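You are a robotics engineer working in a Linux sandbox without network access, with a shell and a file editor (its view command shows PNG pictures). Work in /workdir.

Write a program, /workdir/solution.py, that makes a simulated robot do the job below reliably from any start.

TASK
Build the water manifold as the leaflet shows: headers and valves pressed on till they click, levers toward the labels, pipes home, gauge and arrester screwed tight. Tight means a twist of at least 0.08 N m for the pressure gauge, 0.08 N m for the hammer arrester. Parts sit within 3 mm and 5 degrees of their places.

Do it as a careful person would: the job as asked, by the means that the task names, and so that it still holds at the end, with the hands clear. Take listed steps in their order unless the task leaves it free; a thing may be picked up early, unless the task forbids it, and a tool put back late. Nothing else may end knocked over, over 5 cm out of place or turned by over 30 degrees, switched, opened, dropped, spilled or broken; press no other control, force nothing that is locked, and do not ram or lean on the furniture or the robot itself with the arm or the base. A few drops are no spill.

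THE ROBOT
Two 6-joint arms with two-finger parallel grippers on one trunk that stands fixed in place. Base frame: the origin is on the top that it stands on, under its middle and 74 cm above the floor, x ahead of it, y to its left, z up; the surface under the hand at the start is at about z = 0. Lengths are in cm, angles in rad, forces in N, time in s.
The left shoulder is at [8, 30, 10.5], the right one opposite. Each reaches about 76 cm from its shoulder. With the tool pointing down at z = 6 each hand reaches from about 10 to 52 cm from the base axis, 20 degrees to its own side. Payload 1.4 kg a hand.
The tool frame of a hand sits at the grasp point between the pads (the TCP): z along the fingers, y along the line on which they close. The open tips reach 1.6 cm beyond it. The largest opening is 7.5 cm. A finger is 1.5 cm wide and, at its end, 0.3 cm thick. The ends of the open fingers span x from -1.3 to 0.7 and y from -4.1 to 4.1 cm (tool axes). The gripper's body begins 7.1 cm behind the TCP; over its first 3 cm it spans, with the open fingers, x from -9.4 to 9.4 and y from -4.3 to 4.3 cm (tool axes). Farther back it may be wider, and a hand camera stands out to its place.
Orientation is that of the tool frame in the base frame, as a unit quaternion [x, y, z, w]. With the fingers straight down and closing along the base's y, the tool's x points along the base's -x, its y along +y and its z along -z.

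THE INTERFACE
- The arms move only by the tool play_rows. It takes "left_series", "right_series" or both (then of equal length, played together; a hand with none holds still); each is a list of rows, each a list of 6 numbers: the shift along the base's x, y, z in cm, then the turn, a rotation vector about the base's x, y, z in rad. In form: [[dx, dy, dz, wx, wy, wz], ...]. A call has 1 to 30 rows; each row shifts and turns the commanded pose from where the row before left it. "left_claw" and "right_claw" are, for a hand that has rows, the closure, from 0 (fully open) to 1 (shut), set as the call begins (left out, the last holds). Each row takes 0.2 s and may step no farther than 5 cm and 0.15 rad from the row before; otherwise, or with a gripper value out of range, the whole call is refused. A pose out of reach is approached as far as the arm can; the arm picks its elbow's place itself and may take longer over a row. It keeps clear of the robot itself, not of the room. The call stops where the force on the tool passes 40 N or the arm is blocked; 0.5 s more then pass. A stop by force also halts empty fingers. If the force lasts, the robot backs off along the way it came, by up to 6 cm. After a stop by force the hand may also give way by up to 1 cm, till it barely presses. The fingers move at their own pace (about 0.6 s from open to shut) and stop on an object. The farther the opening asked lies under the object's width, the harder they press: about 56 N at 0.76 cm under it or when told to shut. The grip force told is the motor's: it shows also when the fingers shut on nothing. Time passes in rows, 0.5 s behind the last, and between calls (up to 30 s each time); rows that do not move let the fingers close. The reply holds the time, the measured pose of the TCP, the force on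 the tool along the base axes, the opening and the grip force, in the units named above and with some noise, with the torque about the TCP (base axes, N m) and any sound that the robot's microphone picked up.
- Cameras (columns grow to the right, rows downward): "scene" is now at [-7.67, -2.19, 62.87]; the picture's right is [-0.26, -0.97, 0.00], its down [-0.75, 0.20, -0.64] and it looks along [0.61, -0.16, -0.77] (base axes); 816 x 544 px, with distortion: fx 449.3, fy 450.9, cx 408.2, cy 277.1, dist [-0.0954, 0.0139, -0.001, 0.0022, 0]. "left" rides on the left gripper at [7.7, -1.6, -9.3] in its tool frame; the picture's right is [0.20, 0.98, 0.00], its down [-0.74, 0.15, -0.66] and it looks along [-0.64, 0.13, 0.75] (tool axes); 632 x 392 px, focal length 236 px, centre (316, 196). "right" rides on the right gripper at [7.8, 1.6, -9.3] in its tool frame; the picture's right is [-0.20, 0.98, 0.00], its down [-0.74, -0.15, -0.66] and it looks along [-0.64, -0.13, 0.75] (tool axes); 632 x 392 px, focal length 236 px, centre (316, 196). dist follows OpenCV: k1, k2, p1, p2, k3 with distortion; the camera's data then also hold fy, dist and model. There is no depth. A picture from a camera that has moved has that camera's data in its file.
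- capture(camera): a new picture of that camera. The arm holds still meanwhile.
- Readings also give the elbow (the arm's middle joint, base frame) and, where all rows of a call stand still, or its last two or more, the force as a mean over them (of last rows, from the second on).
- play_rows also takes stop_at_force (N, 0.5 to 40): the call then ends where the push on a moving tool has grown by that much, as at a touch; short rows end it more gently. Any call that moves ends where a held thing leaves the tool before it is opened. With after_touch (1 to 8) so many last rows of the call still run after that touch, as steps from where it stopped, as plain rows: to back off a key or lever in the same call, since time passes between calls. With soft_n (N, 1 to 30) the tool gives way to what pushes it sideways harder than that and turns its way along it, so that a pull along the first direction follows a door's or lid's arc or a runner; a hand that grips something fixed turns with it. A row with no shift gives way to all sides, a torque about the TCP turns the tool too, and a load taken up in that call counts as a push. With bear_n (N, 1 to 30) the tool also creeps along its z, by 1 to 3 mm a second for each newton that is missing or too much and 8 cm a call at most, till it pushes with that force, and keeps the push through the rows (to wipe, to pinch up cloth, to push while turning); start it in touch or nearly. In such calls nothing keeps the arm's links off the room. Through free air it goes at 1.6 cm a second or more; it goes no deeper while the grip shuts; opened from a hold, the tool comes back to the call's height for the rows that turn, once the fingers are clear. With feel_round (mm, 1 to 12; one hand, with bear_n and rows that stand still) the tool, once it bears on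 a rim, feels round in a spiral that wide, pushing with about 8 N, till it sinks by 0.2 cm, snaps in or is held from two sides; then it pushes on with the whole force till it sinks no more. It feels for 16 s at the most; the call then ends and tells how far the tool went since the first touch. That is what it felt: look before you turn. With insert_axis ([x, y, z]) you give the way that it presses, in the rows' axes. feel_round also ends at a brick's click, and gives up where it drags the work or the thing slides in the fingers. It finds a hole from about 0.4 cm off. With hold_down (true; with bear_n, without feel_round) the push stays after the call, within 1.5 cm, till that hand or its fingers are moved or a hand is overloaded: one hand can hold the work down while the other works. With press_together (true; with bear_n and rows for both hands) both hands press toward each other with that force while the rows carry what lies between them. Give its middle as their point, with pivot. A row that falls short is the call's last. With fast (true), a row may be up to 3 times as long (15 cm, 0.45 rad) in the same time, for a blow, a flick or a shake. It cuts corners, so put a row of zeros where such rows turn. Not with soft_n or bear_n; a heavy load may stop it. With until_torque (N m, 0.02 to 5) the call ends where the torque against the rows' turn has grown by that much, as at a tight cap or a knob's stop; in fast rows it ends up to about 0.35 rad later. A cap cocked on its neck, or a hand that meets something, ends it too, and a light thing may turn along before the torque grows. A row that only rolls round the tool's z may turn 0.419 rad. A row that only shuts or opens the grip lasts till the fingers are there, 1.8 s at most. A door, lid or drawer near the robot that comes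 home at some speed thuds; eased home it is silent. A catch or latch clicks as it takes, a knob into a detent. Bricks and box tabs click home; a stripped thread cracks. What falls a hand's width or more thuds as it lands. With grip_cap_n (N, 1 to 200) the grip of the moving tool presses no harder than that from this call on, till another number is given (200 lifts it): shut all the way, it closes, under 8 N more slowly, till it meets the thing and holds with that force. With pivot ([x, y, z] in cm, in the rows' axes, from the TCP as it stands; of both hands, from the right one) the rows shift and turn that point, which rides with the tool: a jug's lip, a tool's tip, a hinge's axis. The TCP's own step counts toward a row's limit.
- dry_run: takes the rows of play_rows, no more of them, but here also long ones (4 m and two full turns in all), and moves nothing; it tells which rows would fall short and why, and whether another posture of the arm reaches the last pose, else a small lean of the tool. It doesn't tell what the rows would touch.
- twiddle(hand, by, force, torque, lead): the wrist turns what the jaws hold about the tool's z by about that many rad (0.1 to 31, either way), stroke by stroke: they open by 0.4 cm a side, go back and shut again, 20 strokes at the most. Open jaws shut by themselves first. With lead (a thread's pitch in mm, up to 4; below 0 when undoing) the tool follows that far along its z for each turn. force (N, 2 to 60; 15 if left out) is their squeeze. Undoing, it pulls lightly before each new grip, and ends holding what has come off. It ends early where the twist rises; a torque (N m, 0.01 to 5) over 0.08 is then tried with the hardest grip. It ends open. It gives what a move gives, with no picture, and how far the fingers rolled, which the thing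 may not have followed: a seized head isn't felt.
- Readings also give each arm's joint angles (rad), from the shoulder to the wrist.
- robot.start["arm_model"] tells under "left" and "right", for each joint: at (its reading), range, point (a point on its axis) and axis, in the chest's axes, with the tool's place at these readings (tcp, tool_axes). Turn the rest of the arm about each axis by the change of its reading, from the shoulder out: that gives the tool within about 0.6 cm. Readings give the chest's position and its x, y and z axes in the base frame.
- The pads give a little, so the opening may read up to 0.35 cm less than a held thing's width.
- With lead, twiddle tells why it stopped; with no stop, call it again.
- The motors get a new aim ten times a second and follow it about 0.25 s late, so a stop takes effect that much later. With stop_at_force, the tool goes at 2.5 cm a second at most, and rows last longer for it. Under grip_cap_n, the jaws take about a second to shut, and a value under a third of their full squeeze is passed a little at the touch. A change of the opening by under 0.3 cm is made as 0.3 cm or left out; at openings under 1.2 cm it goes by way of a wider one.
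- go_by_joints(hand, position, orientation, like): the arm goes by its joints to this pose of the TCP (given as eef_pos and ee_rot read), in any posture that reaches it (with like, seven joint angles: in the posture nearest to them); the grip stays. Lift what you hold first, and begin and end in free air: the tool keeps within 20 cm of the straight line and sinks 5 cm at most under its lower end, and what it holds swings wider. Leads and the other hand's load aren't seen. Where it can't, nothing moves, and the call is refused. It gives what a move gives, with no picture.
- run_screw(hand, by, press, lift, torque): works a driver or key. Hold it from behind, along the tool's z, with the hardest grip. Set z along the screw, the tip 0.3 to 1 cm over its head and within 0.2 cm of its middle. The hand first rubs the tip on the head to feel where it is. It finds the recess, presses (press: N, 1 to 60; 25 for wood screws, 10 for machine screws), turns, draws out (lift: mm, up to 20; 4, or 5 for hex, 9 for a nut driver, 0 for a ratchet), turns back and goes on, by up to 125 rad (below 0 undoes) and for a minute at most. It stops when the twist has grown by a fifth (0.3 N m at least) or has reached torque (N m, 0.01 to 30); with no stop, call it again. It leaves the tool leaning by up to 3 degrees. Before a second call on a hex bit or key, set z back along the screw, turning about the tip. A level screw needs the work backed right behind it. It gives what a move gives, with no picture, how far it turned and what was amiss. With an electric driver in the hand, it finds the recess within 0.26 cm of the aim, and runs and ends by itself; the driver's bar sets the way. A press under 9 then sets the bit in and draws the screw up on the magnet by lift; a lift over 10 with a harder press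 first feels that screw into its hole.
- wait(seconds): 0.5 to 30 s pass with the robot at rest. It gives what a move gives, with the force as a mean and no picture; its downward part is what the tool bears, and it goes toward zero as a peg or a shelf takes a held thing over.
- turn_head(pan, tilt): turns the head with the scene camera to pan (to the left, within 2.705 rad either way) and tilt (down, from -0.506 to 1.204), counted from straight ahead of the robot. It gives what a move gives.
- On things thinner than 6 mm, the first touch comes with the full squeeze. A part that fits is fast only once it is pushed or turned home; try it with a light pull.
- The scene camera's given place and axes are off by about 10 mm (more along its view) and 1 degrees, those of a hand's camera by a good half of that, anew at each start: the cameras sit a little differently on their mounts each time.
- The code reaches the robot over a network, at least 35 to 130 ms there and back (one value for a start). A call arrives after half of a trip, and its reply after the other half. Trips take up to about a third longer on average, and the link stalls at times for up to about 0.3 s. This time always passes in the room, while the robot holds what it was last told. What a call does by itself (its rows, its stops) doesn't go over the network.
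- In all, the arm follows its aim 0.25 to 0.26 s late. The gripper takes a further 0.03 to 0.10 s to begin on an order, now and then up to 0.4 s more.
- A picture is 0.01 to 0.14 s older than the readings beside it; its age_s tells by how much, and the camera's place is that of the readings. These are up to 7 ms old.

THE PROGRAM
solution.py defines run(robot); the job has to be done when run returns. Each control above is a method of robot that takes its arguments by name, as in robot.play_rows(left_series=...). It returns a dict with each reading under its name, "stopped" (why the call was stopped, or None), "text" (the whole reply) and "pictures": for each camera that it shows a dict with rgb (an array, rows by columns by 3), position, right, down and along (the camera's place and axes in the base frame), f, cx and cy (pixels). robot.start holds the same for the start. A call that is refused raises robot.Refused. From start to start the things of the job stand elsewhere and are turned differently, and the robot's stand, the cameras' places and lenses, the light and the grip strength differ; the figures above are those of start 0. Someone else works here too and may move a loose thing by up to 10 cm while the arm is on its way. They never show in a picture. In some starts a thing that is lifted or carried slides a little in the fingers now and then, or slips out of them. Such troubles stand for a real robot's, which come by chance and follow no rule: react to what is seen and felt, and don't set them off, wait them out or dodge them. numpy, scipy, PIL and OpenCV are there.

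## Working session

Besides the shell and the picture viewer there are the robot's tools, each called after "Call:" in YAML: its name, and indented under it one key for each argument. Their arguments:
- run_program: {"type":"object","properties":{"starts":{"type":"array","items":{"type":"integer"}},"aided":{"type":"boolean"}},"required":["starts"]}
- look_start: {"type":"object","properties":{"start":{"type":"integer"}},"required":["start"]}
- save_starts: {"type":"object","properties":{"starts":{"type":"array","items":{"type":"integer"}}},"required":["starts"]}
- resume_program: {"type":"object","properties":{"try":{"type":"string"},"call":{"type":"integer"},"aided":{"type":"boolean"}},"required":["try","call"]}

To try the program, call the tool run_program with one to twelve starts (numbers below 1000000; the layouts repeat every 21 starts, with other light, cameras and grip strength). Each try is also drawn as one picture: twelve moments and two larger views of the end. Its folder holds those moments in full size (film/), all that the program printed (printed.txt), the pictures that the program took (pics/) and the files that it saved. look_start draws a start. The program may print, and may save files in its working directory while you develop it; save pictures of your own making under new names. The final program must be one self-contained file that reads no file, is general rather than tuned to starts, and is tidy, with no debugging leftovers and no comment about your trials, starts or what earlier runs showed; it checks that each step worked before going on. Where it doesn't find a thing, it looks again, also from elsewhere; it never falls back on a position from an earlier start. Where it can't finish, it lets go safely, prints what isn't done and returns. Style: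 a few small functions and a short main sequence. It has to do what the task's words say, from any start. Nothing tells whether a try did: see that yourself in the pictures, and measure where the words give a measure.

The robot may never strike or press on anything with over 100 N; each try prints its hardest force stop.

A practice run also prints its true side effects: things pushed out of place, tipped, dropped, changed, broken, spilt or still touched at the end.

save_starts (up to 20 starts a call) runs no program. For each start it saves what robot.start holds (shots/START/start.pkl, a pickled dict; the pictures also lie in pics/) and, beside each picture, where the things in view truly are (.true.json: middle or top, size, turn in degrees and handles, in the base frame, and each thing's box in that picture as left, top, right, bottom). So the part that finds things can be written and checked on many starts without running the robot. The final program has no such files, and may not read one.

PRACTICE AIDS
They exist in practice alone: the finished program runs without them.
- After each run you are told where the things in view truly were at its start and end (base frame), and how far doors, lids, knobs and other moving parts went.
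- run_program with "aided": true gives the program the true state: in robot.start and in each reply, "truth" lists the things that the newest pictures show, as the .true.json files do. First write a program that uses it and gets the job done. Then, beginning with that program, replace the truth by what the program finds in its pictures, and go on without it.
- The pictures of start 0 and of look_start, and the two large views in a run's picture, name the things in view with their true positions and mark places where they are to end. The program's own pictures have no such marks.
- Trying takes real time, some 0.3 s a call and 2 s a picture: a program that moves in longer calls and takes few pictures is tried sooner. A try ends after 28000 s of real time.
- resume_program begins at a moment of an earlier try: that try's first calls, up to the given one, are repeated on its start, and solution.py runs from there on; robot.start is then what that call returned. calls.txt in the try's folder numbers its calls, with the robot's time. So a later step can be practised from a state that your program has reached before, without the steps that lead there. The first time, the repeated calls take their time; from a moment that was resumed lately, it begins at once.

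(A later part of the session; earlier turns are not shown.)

View /workdir/v/a.png

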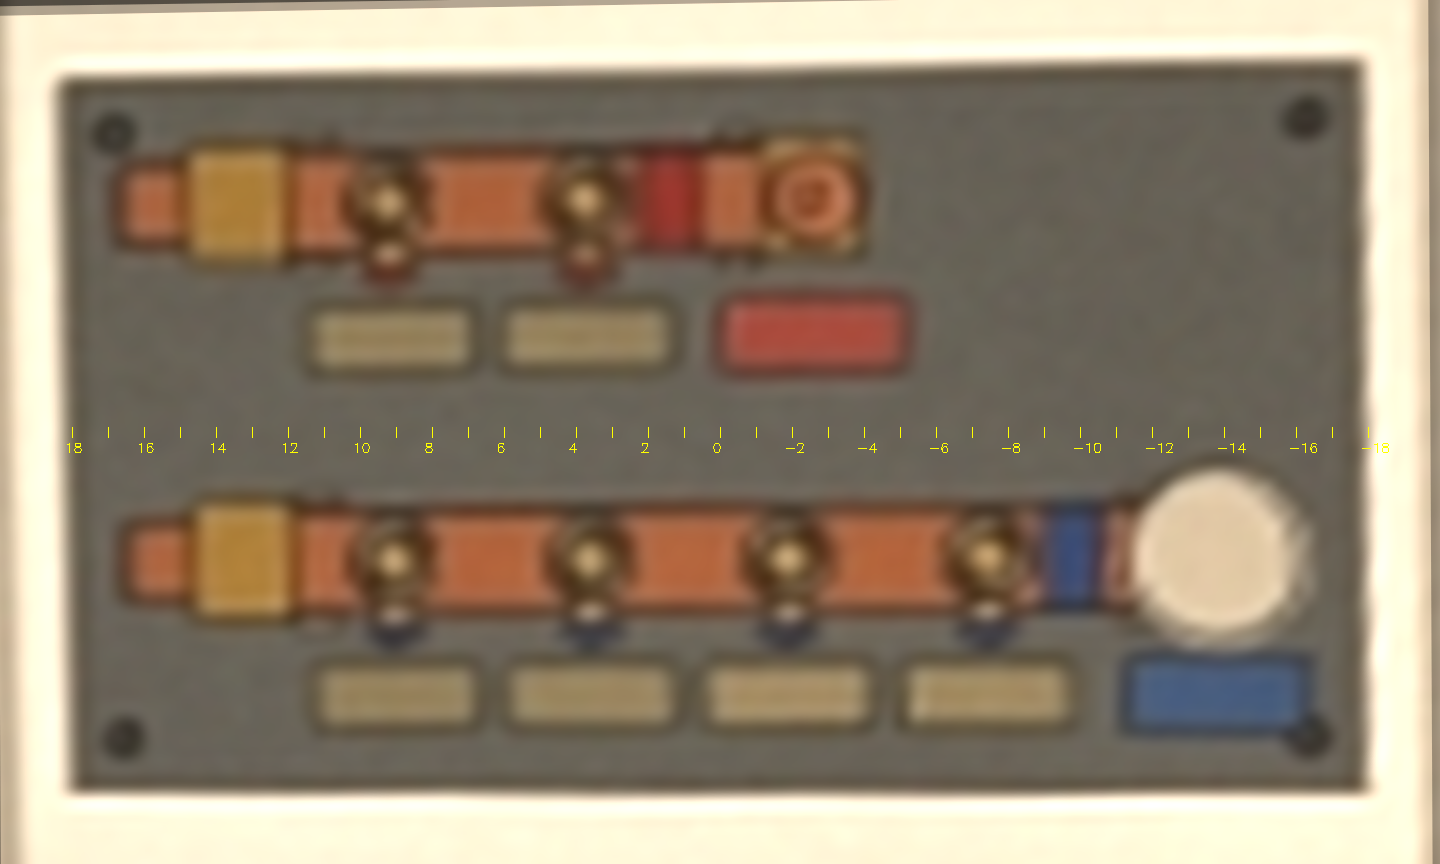

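View /workdir/v/b.png

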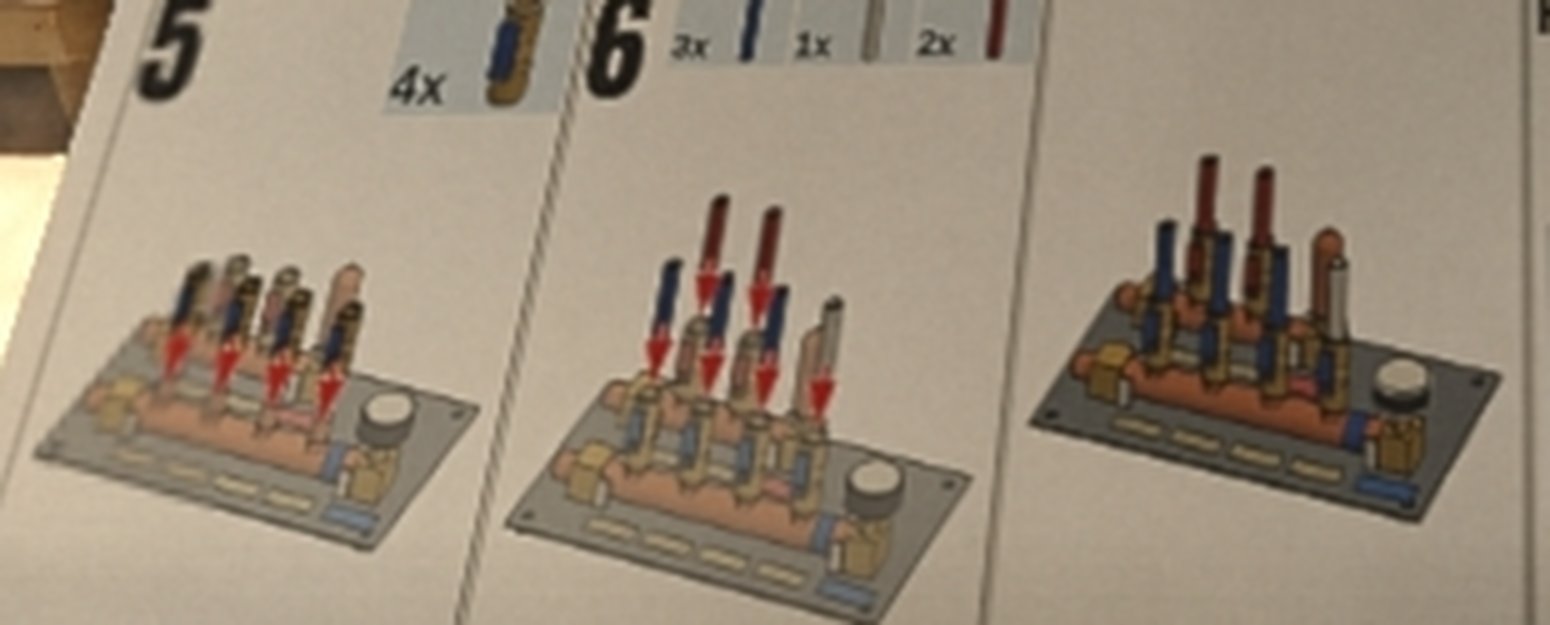

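```bash
cd /workdir; ls; ls dev; cat dev/kin.py; cat dev/cam.py; cat dev/dv.py; cat dev/exbase.py; cat dev/mont.py
```

```text
dev
pics
runs
shots
solution.py
start0
v
cam.py
dv.py
ex1.py
ex2.py
ex3.py
exbase.py
kin.py
kin0.py
mont.py
t1.py
t2.py
t3.py
t4.py
t5.py
t6.py
t7.py
t8.py
tracks.pkl
tracks2.pkl
import numpy as np
from scipy.spatial.transform import Rotation as Rot

SIDE = {"left": -1.0, "right": 1.0}
Q_LOW = np.array([-2.583, -1.536, 0.035, -1.536, 0.035, -2.059])
Q_HIGH = np.array([3.019, 2.059, 3.054, 1.536, 3.107, 2.059])
UPPER, FORE, FORE_BEND = 26.4, float(np.hypot(24.5, 6.0)), float(np.arctan2(6.0, 24.5))
DOWN = np.diag([-1.0, 1.0, -1.0])
EX, EY, EZ = np.eye(3)


def unit(v):
    v = np.asarray(v, float)
    return v / (np.linalg.norm(v) + 1e-12)


def rot(v):
    v = np.asarray(v, float)
    a = np.linalg.norm(v)
    if a < 1e-12:
        return np.eye(3)
    x, y, z = v / a
    K = np.array([[0, -z, y], [z, 0, -x], [-y, x, 0]])
    return np.eye(3) + np.sin(a) * K + (1 - np.cos(a)) * K @ K


def rotvec(R):
    return Rot.from_matrix(R).as_rotvec()


def pose(R=np.eye(3), p=(0, 0, 0)):
    T = np.eye(4)
    T[:3, :3], T[:3, 3] = R, p
    return T


def inv(T):
    return pose(T[:3, :3].T, -T[:3, :3].T @ T[:3, 3])


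def apply(T, pts):
    return np.asarray(pts, float) @ T[:3, :3].T + T[:3, 3]


def fk_links(hand, q):
    s = SIDE[hand]
    R1 = rot(EZ * s * q[0])
    shoulder = np.array([6.0, -30 * s, 10.5]) + R1 @ (2 * EX)
    elbow = shoulder + R1 @ rot(EY * q[1]) @ (UPPER * EZ)
    j4 = elbow + R1 @ rot(EY * (q[1] + q[2] - FORE_BEND)) @ (FORE * EZ)
    R4 = R1 @ rot(EY * (q[1] + q[2] + q[3] - np.pi))
    wrist = j4 - 7.4 * R4[:, 2]
    R = R4 @ rot(-EX * s * (q[4] - np.pi / 2)) @ rot(-EZ * s * q[5]) @ DOWN
    return pose(R, wrist + R @ (4.4, 0, 16.63)), (shoulder, elbow, j4, wrist)


def fk(hand, q):
    return fk_links(hand, q)[0]


def ik(hand, T):
    s = SIDE[hand]
    w = apply(T, (-4.4, 0, -16.63)) - (6.0, -30 * s, 10.5)
    yaw = np.arctan2(w[1], w[0])
    M = rot(-EZ * yaw) @ T[:3, :3] @ DOWN
    pitch, side, roll = np.arctan2(M[0, 2], M[2, 2]), -np.arcsin(np.clip(M[1, 2], -1, 1)), np.arctan2(M[1, 0], M[1, 1])
    u, v = np.hypot(w[0], w[1]) - 2 + 7.4 * np.sin(pitch), w[2] + 7.4 * np.cos(pitch)
    c = (u * u + v * v - UPPER ** 2 - FORE ** 2) / (2 * UPPER * FORE)
    if abs(c) >= 1:
        return None
    bend = np.arccos(c)
    q2 = np.arctan2(u, v) - np.arctan2(FORE * np.sin(bend), UPPER + FORE * c)
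    q3 = bend + FORE_BEND
    return np.array([s * yaw, q2, q3, pitch + np.pi - q2 - q3, np.pi / 2 - s * side, -s * roll])


def margin(q):
    if q is None:
        return -9.0
    return min((q - Q_LOW).min(), (Q_HIGH - q).min(), q[2] - FORE_BEND - 0.15)


def tool(p, z=(0, 0, -1), x=(-1, 0, 0)):
    z = unit(z)
    x = unit(np.asarray(x, float) - z * np.dot(x, z))
    return pose(np.column_stack([x, np.cross(z, x), z]), p)
import cv2


class View:
    """A picture with its camera: lens distortion is removed, T is the camera's pose."""

    def __init__(self, pic):
        self.K = np.array([[pic["f"], 0, pic["cx"] - 0.5], [0, pic.get("fy", pic["f"]), pic["cy"] - 0.5], [0, 0, 1]])
        self.rgb = np.ascontiguousarray(pic["rgb"])
        if "dist" in pic:
            self.rgb = cv2.undistort(self.rgb, self.K, np.asarray(pic["dist"], float))
        R = Rot.from_matrix(np.column_stack([pic["right"], pic["down"], pic["along"]])).as_matrix()
        self.T = pose(R, pic["position"])
        self.h, self.w = self.rgb.shape[:2]

    def project(self, pts, T=None):
        c = apply(inv(self.T if T is None else T), pts)
        return c[..., :2] / np.maximum(c[..., 2:], 0.5) * self.K[[0, 1], [0, 1]] + self.K[:2, 2]

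    def rays(self, uv):
        uv = (np.asarray(uv, float) - self.K[:2, 2]) / self.K[[0, 1], [0, 1]]
        return np.concatenate([uv, np.ones(uv.shape[:-1] + (1,))], -1) @ self.T[:3, :3].T

    def on_level(self, uv, z):
        d = self.rays(uv)
        return self.T[:3, 3] + d * ((z - self.T[2, 3]) / np.minimum(d[..., 2:], -1e-3))
import sys,glob,json,pickle,os
exec(open('/workdir/dev/kin.py').read()); exec(open('/workdir/dev/cam.py').read())
from PIL import Image
np.set_printoptions(precision=3, suppress=True, linewidth=170)
def rundir(n): return sorted(glob.glob(f'/workdir/runs/{n:03d}_*'))[0]
def loadpic(f):
    d=json.load(open(f[:-4]+'.json')); d['rgb']=np.array(Image.open(f).convert('RGB')); return d
def pic(run,n,cam='*'):
    return View(loadpic(glob.glob(f'{rundir(run)}/pics/{n:03d}_{cam}.png')[0]))
def ortho(v,x0,x1,y0,y1,z,s=20):
    X,Y=np.meshgrid(np.arange(x1,x0,-1/s),np.arange(y1,y0,-1/s),indexing='ij')
    uv=v.project(np.stack([X,Y,X*0+z],-1)).astype(np.float32)
    return cv2.remap(v.rgb,uv[...,0],uv[...,1],cv2.INTER_CUBIC)
def save(n,a): Image.fromarray(a).save(f'/workdir/v/{n}.png')
import pickle, time
LOG = []; VERBOSE = False
class Arm:
    def __init__(self, robot, hand):
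        self.robot, self.hand = robot, hand
        self.r = robot.start
        self.cmd = self.read()
    def read(self):
        return pose(Rot.from_quat(self.r[self.hand + "_ee_rot"]).as_matrix(), self.r[self.hand + "_eef_pos"])
    def q(self):
        return np.delete(self.r[self.hand + "_joint angles"], 2)
    def play(self, rows, claw=None, **kw):
        if claw is not None: kw[self.hand + "_claw"] = claw
        self.r = self.robot.play_rows(**{self.hand + "_series": [list(map(float, r)) for r in rows]}, **kw)
        for r in rows:
            self.cmd = pose(rot(r[3:]) @ self.cmd[:3, :3], self.cmd[:3, 3] + r[:3])
        log('play', self.r, hand=self.hand, cmd=self.cmd.copy())
        return self.r
    def go(self, T, claw=None, step=3.0, turn=0.12, rest=0, **kw):
        d = T[:3, 3] - self.cmd[:3, 3]; w = rotvec(T[:3, :3] @ self.cmd[:3, :3].T)
        n = int(max(1, np.ceil(np.linalg.norm(d) / step), np.ceil(np.linalg.norm(w) / turn)))
        rows = [np.r_[d, w] / n] * n + [np.zeros(6)] * rest
        for i in range(0, len(rows), 30):
            self.play(rows[i:i + 30], claw, **kw)
            if self.r['stopped']: print('STOP', self.r['stopped']); break
        M = self.read()
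        if VERBOSE: print(self.hand, 'cmd', T[:3, 3].round(2), 'err', (M[:3, 3] - T[:3, 3]).round(2), np.degrees(rotvec(M[:3, :3] @ T[:3, :3].T)).round(1), 'F', self.r[self.hand + '_force'], 't', self.r['time'], list(self.r.get('pictures', {})))
def log(tag, r, **kw):
    d = {k: v for k, v in r.items() if k != 'pictures'}
    d['pictures'] = {k: dict(v) for k, v in r.get('pictures', {}).items()}
    d.update(kw); d['tag'] = tag
    LOG.append(d)
def cap(robot, cam, tag=''):
    r = robot.capture(camera=cam); log('cap ' + tag, r); return r
def dump():
    pickle.dump(LOG, open('log.pkl', 'wb'))
def tilted(hand, p, tilt, yaw=0.0, head=None):
    d = unit([p[0] - 6, p[1] + 30 * SIDE[hand], 0]) if head is None else np.array([np.cos(np.radians(head)), np.sin(np.radians(head)), 0])
    a = np.radians(tilt)
    T = tool(p, d * np.sin(a) - EZ * np.cos(a), -d * np.cos(a) - EZ * np.sin(a))
    return T @ pose(rot(EZ * np.radians(yaw)))
def delta(A, B):
    return np.r_[B[:3, 3] - A[:3, 3], rotvec(B[:3, :3] @ A[:3, :3].T)]
def playq(A, qs, claw=None, **kw):
    rows = []; T = A.cmd
    for q in qs:
        T2 = fk(A.hand, q); rows.append(delta(T, T2)); T = T2
    for i in range(0, len(rows), 30):
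        A.play(rows[i:i + 30], claw, **kw)
def goq(A, q, claw=None, step=0.07):
    q0 = ik(A.hand, A.cmd)
    n = int(np.ceil(np.abs(q - q0).max() / step)) + 1
    playq(A, [q0 + (q - q0) * k / n for k in range(1, n + 1)], claw)
import sys
from PIL import Image, ImageDraw
def mont(files, out, cols=2, scale=1.0, flip=True, crop=None):
    ims=[]
    for f in files:
        im=Image.open(f).convert('RGB')
        if crop: im=im.crop(crop)
        if flip and 'scene' not in f and 'film' not in f: im=im.rotate(180)
        if scale!=1: im=im.resize((int(im.width*scale),int(im.height*scale)),Image.BICUBIC)
        ImageDraw.Draw(im).text((3,3),f.split('/')[-1],fill=(255,255,0))
        ims.append(im)
    w=max(i.width for i in ims);h=max(i.height for i in ims)
    W=Image.new('RGB',(w*cols,h*((len(ims)+cols-1)//cols)))
    for i,im in enumerate(ims): W.paste(im,((i%cols)*w,(i//cols)*h))
    W.save(out)
if __name__=='__main__':
    import glob
    run,out,cols,scale=sys.argv[1:5]
    d=glob.glob(f'/workdir/runs/{int(run):03d}_*')[0]
    files=[glob.glob(f'{d}/pics/{int(n):03d}_*.png')[0] for n in sys.argv[5:]]
    mont(files,'/workdir/v/'+out+'.png',int(cols),float(scale))
```

```bash
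cd /workdir; ls v | head -100; cat dev/ex3.py; cat dev/t5.py; cat dev/t6.py; cat dev/t7.py; cat shots/0/pics/*scene.true.json | head -60
```

```text
a.png
b.png
c.png
d.png
leaf.png
m0.png
m12.png
m16.png
m4.png
m8.png
def look(A, cam, target, roll_x=None):
    """tool pose so that the hand camera sits at cam and looks at target"""
    s = SIDE[A.hand]
    C = pose(np.array([[-.203 * s, -.739, -.642], [.979, -.154 * s, -.134 * s], [0, -.656, .755]]), (7.7, 1.6 * s, -9.35))
    C[:3, :3] = Rot.from_matrix(C[:3, :3]).as_matrix()
    best = None
    for a in np.radians(np.arange(0, 360, 5)):
      for dn in (0, .15, .3, .45):
        z = unit(np.array(target, float) - cam)
        T = tool(cam, z, (0.01, 1, 0.3)) @ pose(rot(EZ * a)) @ pose(rot(-EX * dn)) @ inv(C)
        m = margin(ik(A.hand, T)) + dn * .5 - 10 * max(0, 9 - T[2, 3]) - 10 * max(0, T[0, 3] - 51)
        if best is None or m > best[0]: best = m, T
    print('look', round(best[0], 2), best[1][:3, 3].round(1))
    return best[1]
def run(robot):
    R, L = Arm(robot, 'right'), Arm(robot, 'left')
    R.go(tilted('right', (20, -50, 22), 30))
    R.go(tilted('right', (30, -6, 16), 10, head=0))
    L.go(tilted('left', (35, 25, 20), 30))
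    for c in [(30, 20, 24), (24, 18, 20)]:
        goq(L, ik('left', look(L, np.array(c), (30, -6, 22)))); cap(robot, 'left')
    R.go(tilted('right', (30, -6, 16), 10, head=0) @ pose(rot(EZ * 1.5))); cap(robot, 'left')
    R.go(tilted('right', (30, -6, 16), 10, head=0) @ pose(rot(-EZ * 1.1))); cap(robot, 'left')
    L.go(tilted('left', (35, 25, 20), 30))
    for p, t in [((49, -19, 15), 10), ((50, -21, 17), 28), ((50, -21, 19), 20), ((49, -12, 19), 25), ((49, -2, 17), 32)]:
        T = tilted('right', p, t + 12, head=5); print(margin(ik('right', T)))
        R.go(T); cap(robot, 'right')
    R.go(tilted('right', (35, -25, 22), 30))
    R.go(tilted('right', (18, -45, 14), 0))
    for A in (R, L):
        if A is L: L.go(tilted('left', (18, 42, 14), 0))
        for c in [0, 0.3, 0.55, 0.8, 1.0]:
            A.play([np.zeros(6)] * 4, c); cap(robot, A.hand)
        A.play([np.zeros(6)] * 4, 0)
    dump()
exec(open('/workdir/dev/dv.py').read())
from scipy.optimize import least_squares
# plate frame: origin plate centre, top surface
P0=np.array([ -7.2,2.75, 8.85,5.5, 8.85,3.35, -14.0,-2.85, 4.7,1.9,5.0,2.0, -7.2,2.75])
def rects(P):
    r=[]
    for i in range(4): r.append((P[0],P[2]-P[3]*i,P[9],P[8],0))
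    r+= [(P[1],P[4],P[9],P[8],0),(P[1],P[5],P[9],P[8],0),(P[12],P[6],P[11],P[10],1),(P[13],P[7],P[11],P[10],2),(0,0,20,36,3)]
    return r
CH=np.array([[.55,.45,-.6],[1,-.8,-.2],[-.8,0,.8],[-1,0,1]])
def edges(P):
    pts=[];nrm=[];ch=[]
    for x,y,a,b,k in rects(P):
        for n,t,h,l in [((1,0),(0,1),a,b),((-1,0),(0,1),a,b),((0,1),(1,0),b,a),((0,-1),(1,0),b,a)]:
            if k==3 and n!=(1,0): pass
            N={1.9:3,2.0:3}.get(round(l,1),0)
            N=(24 if k==3 else 6 if n[0] else 3)
            for u in (np.arange(N)+.5)/N-.5:
                pts.append([x+n[0]*h/2+t[0]*u*l*.9,y+n[1]*h/2+t[1]*u*l*.9,0]);nrm.append([*n,0]);ch.append(k)
    return np.array(pts),np.array(nrm,float),np.array(ch)
def search(v,T,pts,nrm,ch,reach):
    uv=v.project(pts,T); t=v.project(pts+np.cross(EZ,nrm)*.05,T)-uv; o=v.project(pts+nrm*.05,T)-uv
    n=np.c_[t[:,1],-t[:,0]]; n/=np.linalg.norm(n,axis=1)[:,None]+1e-9; n*=np.sign((n*o).sum(1))[:,None]
    s=np.arange(-reach-2,reach+2.01,.5)
    xy=(uv[:,None]+s[None,:,None]*n[:,None]).astype(np.float32)
    f=(cv2.remap(v.log,xy[...,0],xy[...,1],cv2.INTER_LINEAR)*CH[ch][:,None]).sum(-1)
    g=(f[:,:-6]+f[:,1:-5]+f[:,2:-4]-f[:,4:-2]-f[:,5:-1]-f[:,6:])/3; s=s[3:-3]
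    k=np.argmax((g*np.exp(-.5*(s/reach)**2))[:,1:-1],1)+1; i=np.arange(len(k))
    a,b,c=g[i,k-1],g[i,k],g[i,k+1]
    off=s[k]+.5*np.clip(.5*(a-c)/np.minimum(a-2*b+c,-1e-6),-1,1)
    ok=(b>.12)&(uv[:,0]>4)&(uv[:,0]<v.w-5)&(uv[:,1]>4)&(uv[:,1]<v.h-5)&(apply(inv(T),pts)[:,2]>3)
    ok&=v.free[np.clip(uv[:,1],0,v.h-1).astype(int),np.clip(uv[:,0],0,v.w-1).astype(int)]
    return uv+n*off[:,None],n,ok
def nudge(T,x): return T@pose(rot(x[3:]),x[:3])
def track(v,P):
    pts,nrm,ch=edges(P); T=inv(pose(p=(36.3,-10,1.3)))@v.T
    best=[]
    for a in np.radians(np.arange(-6,6.1,1.5)):
      for b in np.radians(np.arange(-6,6.1,1.5)):
        T1=nudge(T,[0,0,0,a,b,0]); m,n,ok=search(v,T1,pts,nrm,ch,5); best.append((ok.sum(),a,b))
    _,a,b=max(best); T=nudge(T,[0,0,0,a,b,0])
    for reach in [12,10,8,6,4,3,2,2]:
        m,n,ok=search(v,T,pts,nrm,ch,reach)
        r=least_squares(lambda x:np.r_[((v.project(pts[ok],nudge(T,x))-m[ok])*n[ok]).sum(1),x*[1,1,1,10,10,10]],np.zeros(6),loss='cauchy',f_scale=reach/4)
        T=nudge(T,r.x)
    return T,m,n,ok,np.median(np.abs(r.fun))
FM={}
def prep(v,h):
    v.log=np.log(v.rgb.astype(np.float32)+8)
    m=np.ones((v.h,v.w),np.uint8)
    polys=[[(130,0),(515,0),(515,55),(462,135),(387,222),(365,190),(365,75),(220,70),(255,250),(120,150),(95,110)]]
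    for p in polys:
        p=np.array(p); p=np.c_[631-p[:,0],391-p[:,1]] if h=='right' else np.c_[p[:,0],391-p[:,1]]
        cv2.fillPoly(m,[p],0)
    v.free=cv2.erode(m,np.ones((15,15)))>0
if __name__=='__main__':
  data=[]
  P=P0
  for s in [3,11,7,13,9,20]:
    L=pickle.load(open(f'runs/006_start{s}/log.pkl','rb'))
    for i,d in enumerate(L):
        if d['tag'].startswith('cap'):
            h,p=list(d['pictures'].items())[0]; v=View(p); prep(v,h)
            T,m,n,ok,res=track(v,P)
            rd={k:x for k,x in L[i-1].items() if k not in('pictures','truth','text')}
            data.append(dict(s=s,h=h,T=T,m=m,n=n,ok=ok,res=res,Tn=v.T,rd=rd,K=v.K,i=i))
    print(s,np.round([d['res'] for d in data if d['s']==s],2),[int(d['ok'].sum()) for d in data if d['s']==s])
    del L
  pickle.dump(data,open('dev/tracks.pkl','wb'))
exec(open('/workdir/dev/t5.py').read().split("if __name__")[0])
data=[d for d in pickle.load(open('dev/tracks.pkl','rb')) if d['res']<.25 and d['ok'].sum()>115]
def proj(K,T,p):
    c=apply(inv(T),p); return c[:,:2]/c[:,2:]*K[0,0]+K[:2,2]
def res(d,T,pts,c=(0,0,0)): 
    K=d['K'].copy();K[:2,2]+=c[:2];K[0,0]+=c[2]
    return ((proj(K,T,pts[d['ok']])-d['m'][d['ok']])*d['n'][d['ok']]).sum(1)
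P=np.r_[P0,0,0,0]
for it in range(6):
    pts=edges(P)[0]; dP=[edges(P+1e-3*e)[0] for e in np.eye(len(P))]
    H=np.eye(len(P))*1e-3;g=np.zeros(len(P));rr=[]
    for d in data:
        r=res(d,d['T'],pts,P[-3:]); w=1/(1+(r/.4)**2)
        A=np.array([(res(d,nudge(d['T'],1e-4*e),pts,P[-3:])-r)/1e-4 for e in np.eye(6)]).T
        B=np.array([(res(d,d['T'],p,(P+1e-3*e)[-3:])-r)/1e-3 for p,e in zip(dP,np.eye(len(P)))]).T
        Ai=np.linalg.inv(A.T@(w[:,None]*A)); AB=A.T@(w[:,None]*B)
        H+=B.T@(w[:,None]*B)-AB.T@Ai@AB; g+=B.T@(w*r)-AB.T@Ai@A.T@(w*r)
        d['T']=nudge(d['T'],-Ai@A.T@(w*r)); d['cov']=Ai; rr.append(np.median(abs(r)))
    P=P-np.linalg.solve(H,g)*(it<4); print(np.mean(rr),P)
print(np.sqrt(np.diag(data[0]['cov']))*.3)
pickle.dump(data,open('dev/tracks2.pkl','wb'))
exec(open('/workdir/dev/dv.py').read())
from scipy.optimize import least_squares
data=pickle.load(open('dev/tracks2.pkl','rb'))
W=pose(p=(36.3,-10,1.3))
for s in [3,11,7,13,9,20]:
  for h in ['right','left']:
    D=[d for d in data if d['s']==s and d['h']==h]
    for d in D:
        r=d['rd']; d['Tt']=pose(Rot.from_quat(r[h+'_ee_rot']).as_matrix(),r[h+'_eef_pos']); d['q']=ik(h,d['Tt']); d['C']=inv(d['Tt'])@d['Tn']
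    C=pose(Rot.from_matrix([d['C'][:3,:3] for d in D]).mean().as_matrix(),np.mean([d['C'][:3,3] for d in D],0))
    def err(x,d):
        E=inv(W@d['T'])@fk(h,d['q']+x[:6])@C@pose(rot(x[9:12]),x[6:9])
        return np.r_[E[:3,3],rotvec(E[:3,:3])*20]
    def f(x): return np.r_[np.concatenate([err(x,d) for d in D]),x[:6]*.1,x[6:9]*.1,x[9:12]*10]
    r=least_squares(f,np.zeros(12),loss='soft_l1',f_scale=.2)
    e0=np.array([err(np.zeros(12),d) for d in D]); e=np.array([err(r.x,d) for d in D])
    print(s,h,len(D),'raw',np.sqrt((e0**2).mean(0)).round(2),'fit',e.std(0).round(2),'dq',np.degrees(r.x[:6]).round(1),r.x[6:9].round(2),np.degrees(r.x[9:]).round(1))
print(C[:3])
{"time_s": 0.0, "things": [{"name": "blue plastic pipe", "centre": [40.8, -35.0, 5.4], "size": [1.6, 1.6, 9.0], "yaw": -90.0, "tilt": 0, "foot_top_z": [0.9, 9.9], "box": [517, 223, 534, 258]}, {"name": "blue plastic pipe", "centre": [40.8, -41.0, 5.4], "size": [1.6, 1.6, 9.0], "yaw": -90.0, "tilt": 0, "foot_top_z": [0.9, 9.9], "box": [547, 216, 566, 252]}, {"name": "blue plastic pipe", "centre": [40.8, -47.0, 5.4], "size": [1.6, 1.6, 9.0], "yaw": -90.0, "tilt": 0, "foot_top_z": [0.9, 9.9], "box": [576, 211, 597, 246]}, {"name": "white plastic pipe", "centre": [47.8, -35.0, 5.4], "size": [1.6, 1.6, 9.0], "yaw": -90.0, "tilt": 0, "foot_top_z": [0.9, 9.9], "box": [503, 196, 518, 231]}, {"name": "red plastic pipe", "centre": [47.8, -41.0, 5.4], "size": [1.6, 1.6, 9.0], "yaw": -90.0, "tilt": 0, "foot_top_z": [0.9, 9.9], "box": [531, 190, 549, 225]}, {"name": "red plastic pipe", "centre": [47.8, -47.0, 5.4], "size": [1.6, 1.6, 9.0], "yaw": -90.0, "tilt": 0, "foot_top_z": [0.9, 9.9], "box": [560, 186, 579, 220]}, {"name": "cold water header", "centre": [36.1, 13.5, 3.7], "size": [31.8, 3.2, 5.6], "yaw": 0.0, "tilt":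 0, "foot_top_z": [0.9, 6.5], "box": [238, 251, 267, 425]}, {"name": "pressure gauge", "centre": [22.3, 29.5, 3.2], "size": [5.0, 5.0, 4.6], "yaw": -96.0, "tilt": 0, "foot_top_z": [0.9, 5.5], "box": [116, 405, 159, 446]}, {"name": "blue lever valve", "centre": [21.6, -54.6, 1.7], "size": [2.4, 3.4, 6.8], "yaw": -124.0, "tilt": 81, "foot_top_z": [-0.1, 3.6], "box": [652, 305, 658, 316]}, {"name": "blue lever valve", "centre": [16.9, -18.8, 1.6], "size": [2.4, 3.4, 6.8], "yaw": -99.0, "tilt": 99, "foot_top_z": [-0.5, 3.7], "box": [456, 376, 501, 423]}, {"name": "blue lever valve", "centre": [14.7, -55.0, 1.1], "size": [2.4, 3.4, 6.8], "yaw": 141.0, "tilt": 90, "foot_top_z": [-0.5, 2.6], "box": [689, 350, 722, 370]}, {"name": "blue lever valve", "centre": [31.3, -34.0, 4.3], "size": [2.4, 3.4, 6.8], "yaw": -90.0, "tilt": 0, "foot_top_z": [0.9, 7.7], "box": [527, 270, 552, 305]}, {"name": "hot water header", "centre": [36.1, 20.5, 3.7], "size": [20.8, 3.2, 5.6], "yaw": 0.0, "tilt": 0, "foot_top_z": [0.9, 6.5], "box": [192, 282, 223, 400]}, {"name": "hammer arrester", "centre": [40.2, 27.1, 2.2], "size": [2.5, 2.5, 9.4], "yaw": -16.0, "tilt": 90, "foot_top_z": [0.6, 3.7], "box": [144, 317, 200, 334]}, {"name": "red lever valve", "centre": [40.3, -55.6, 1.7], "size": [2.4, 3.4, 6.8], "yaw": -135.0, "tilt": 79, "foot_top_z": [-0.5, 3.9], "box": [602, 230, 637, 252]}, {"name": "red lever valve", "centre": [34.4, -41.4, 2.0], "size": [2.4, 3.4, 6.8], "yaw": -19.0, "tilt": 90, "foot_top_z": [0.4, 3.5], "box": [548, 268, 590, 286]}]}
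```

View /workdir/start0/pics/000_scene.png

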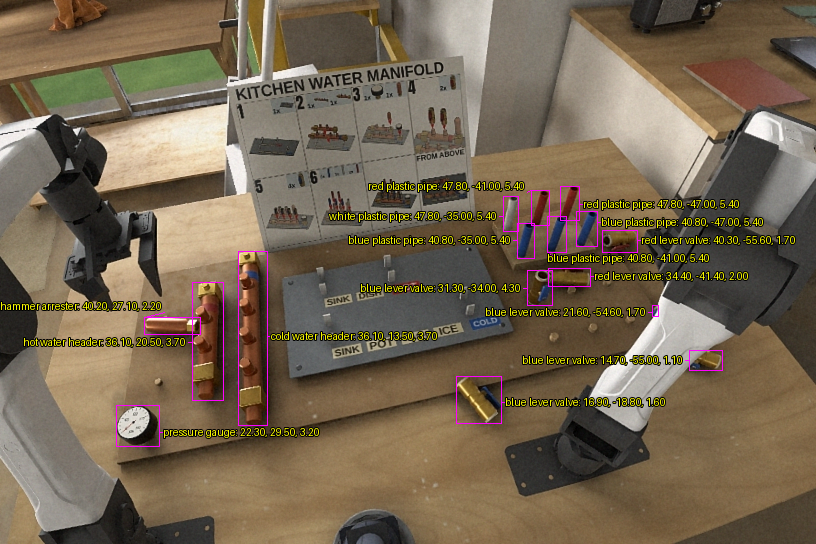

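```bash
cd /workdir; ls runs; ls runs/004_start0/pics | grep png | tr '\n' ' '; python3 dev/mont.py 4 a 2 1.4 23 28 30 34
```

```text
002_start1
004_start0
005_start11
005_start3
006_start11
006_start13
006_start20
006_start3
006_start7
006_start9
007_start3
000_left.png 000_right.png 000_scene.png 002_scene.png 005_right.png 008_right.png 010_right.png 012_right.png 014_right.png 017_right.png 019_right.png 021_right.png 023_right.png 026_right.png 028_right.png 030_right.png 034_right.png 037_right.png 040_right.png 042_right.png 044_right.png 048_left.png 050_left.png 052_left.png 054_left.png 057_left.png 
```

View /workdir/v/a.png

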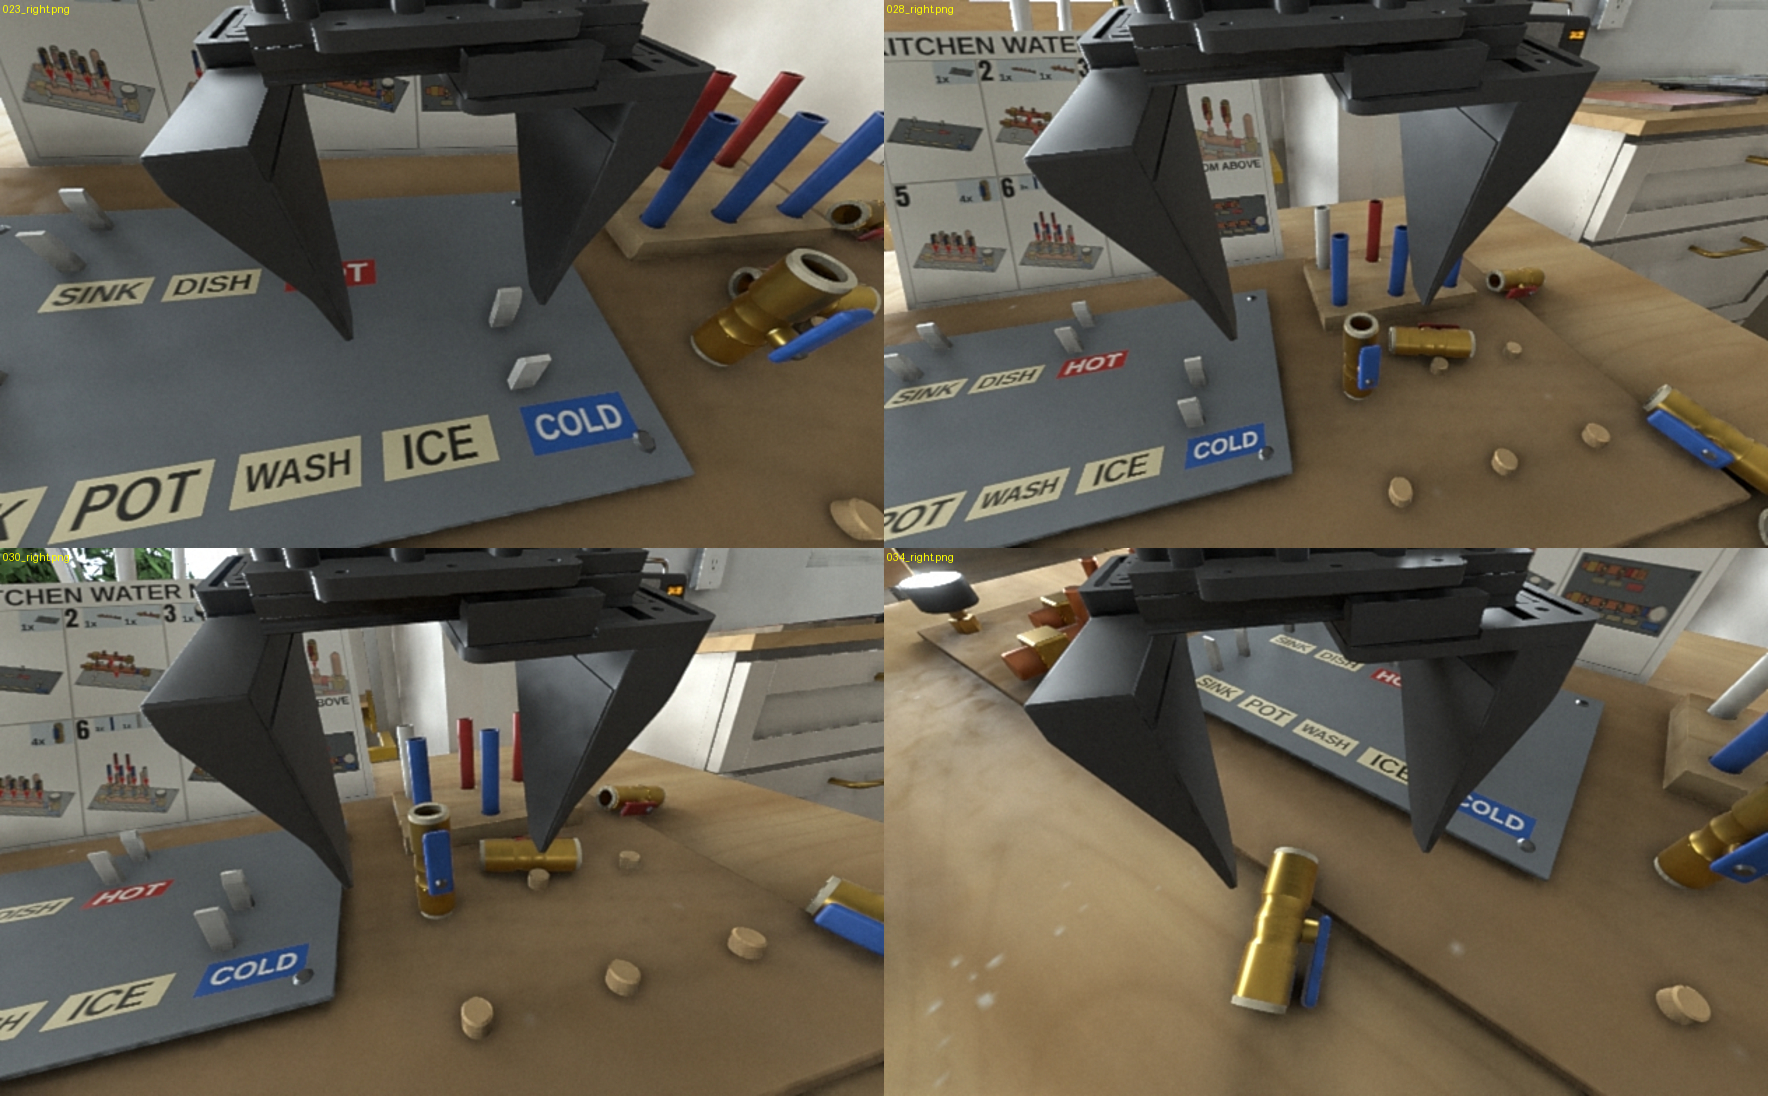

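```bash
cd /workdir; python3 dev/mont.py 4 a 2 1.4 48 50 52 54 57 0
```

```text
(no output)
```

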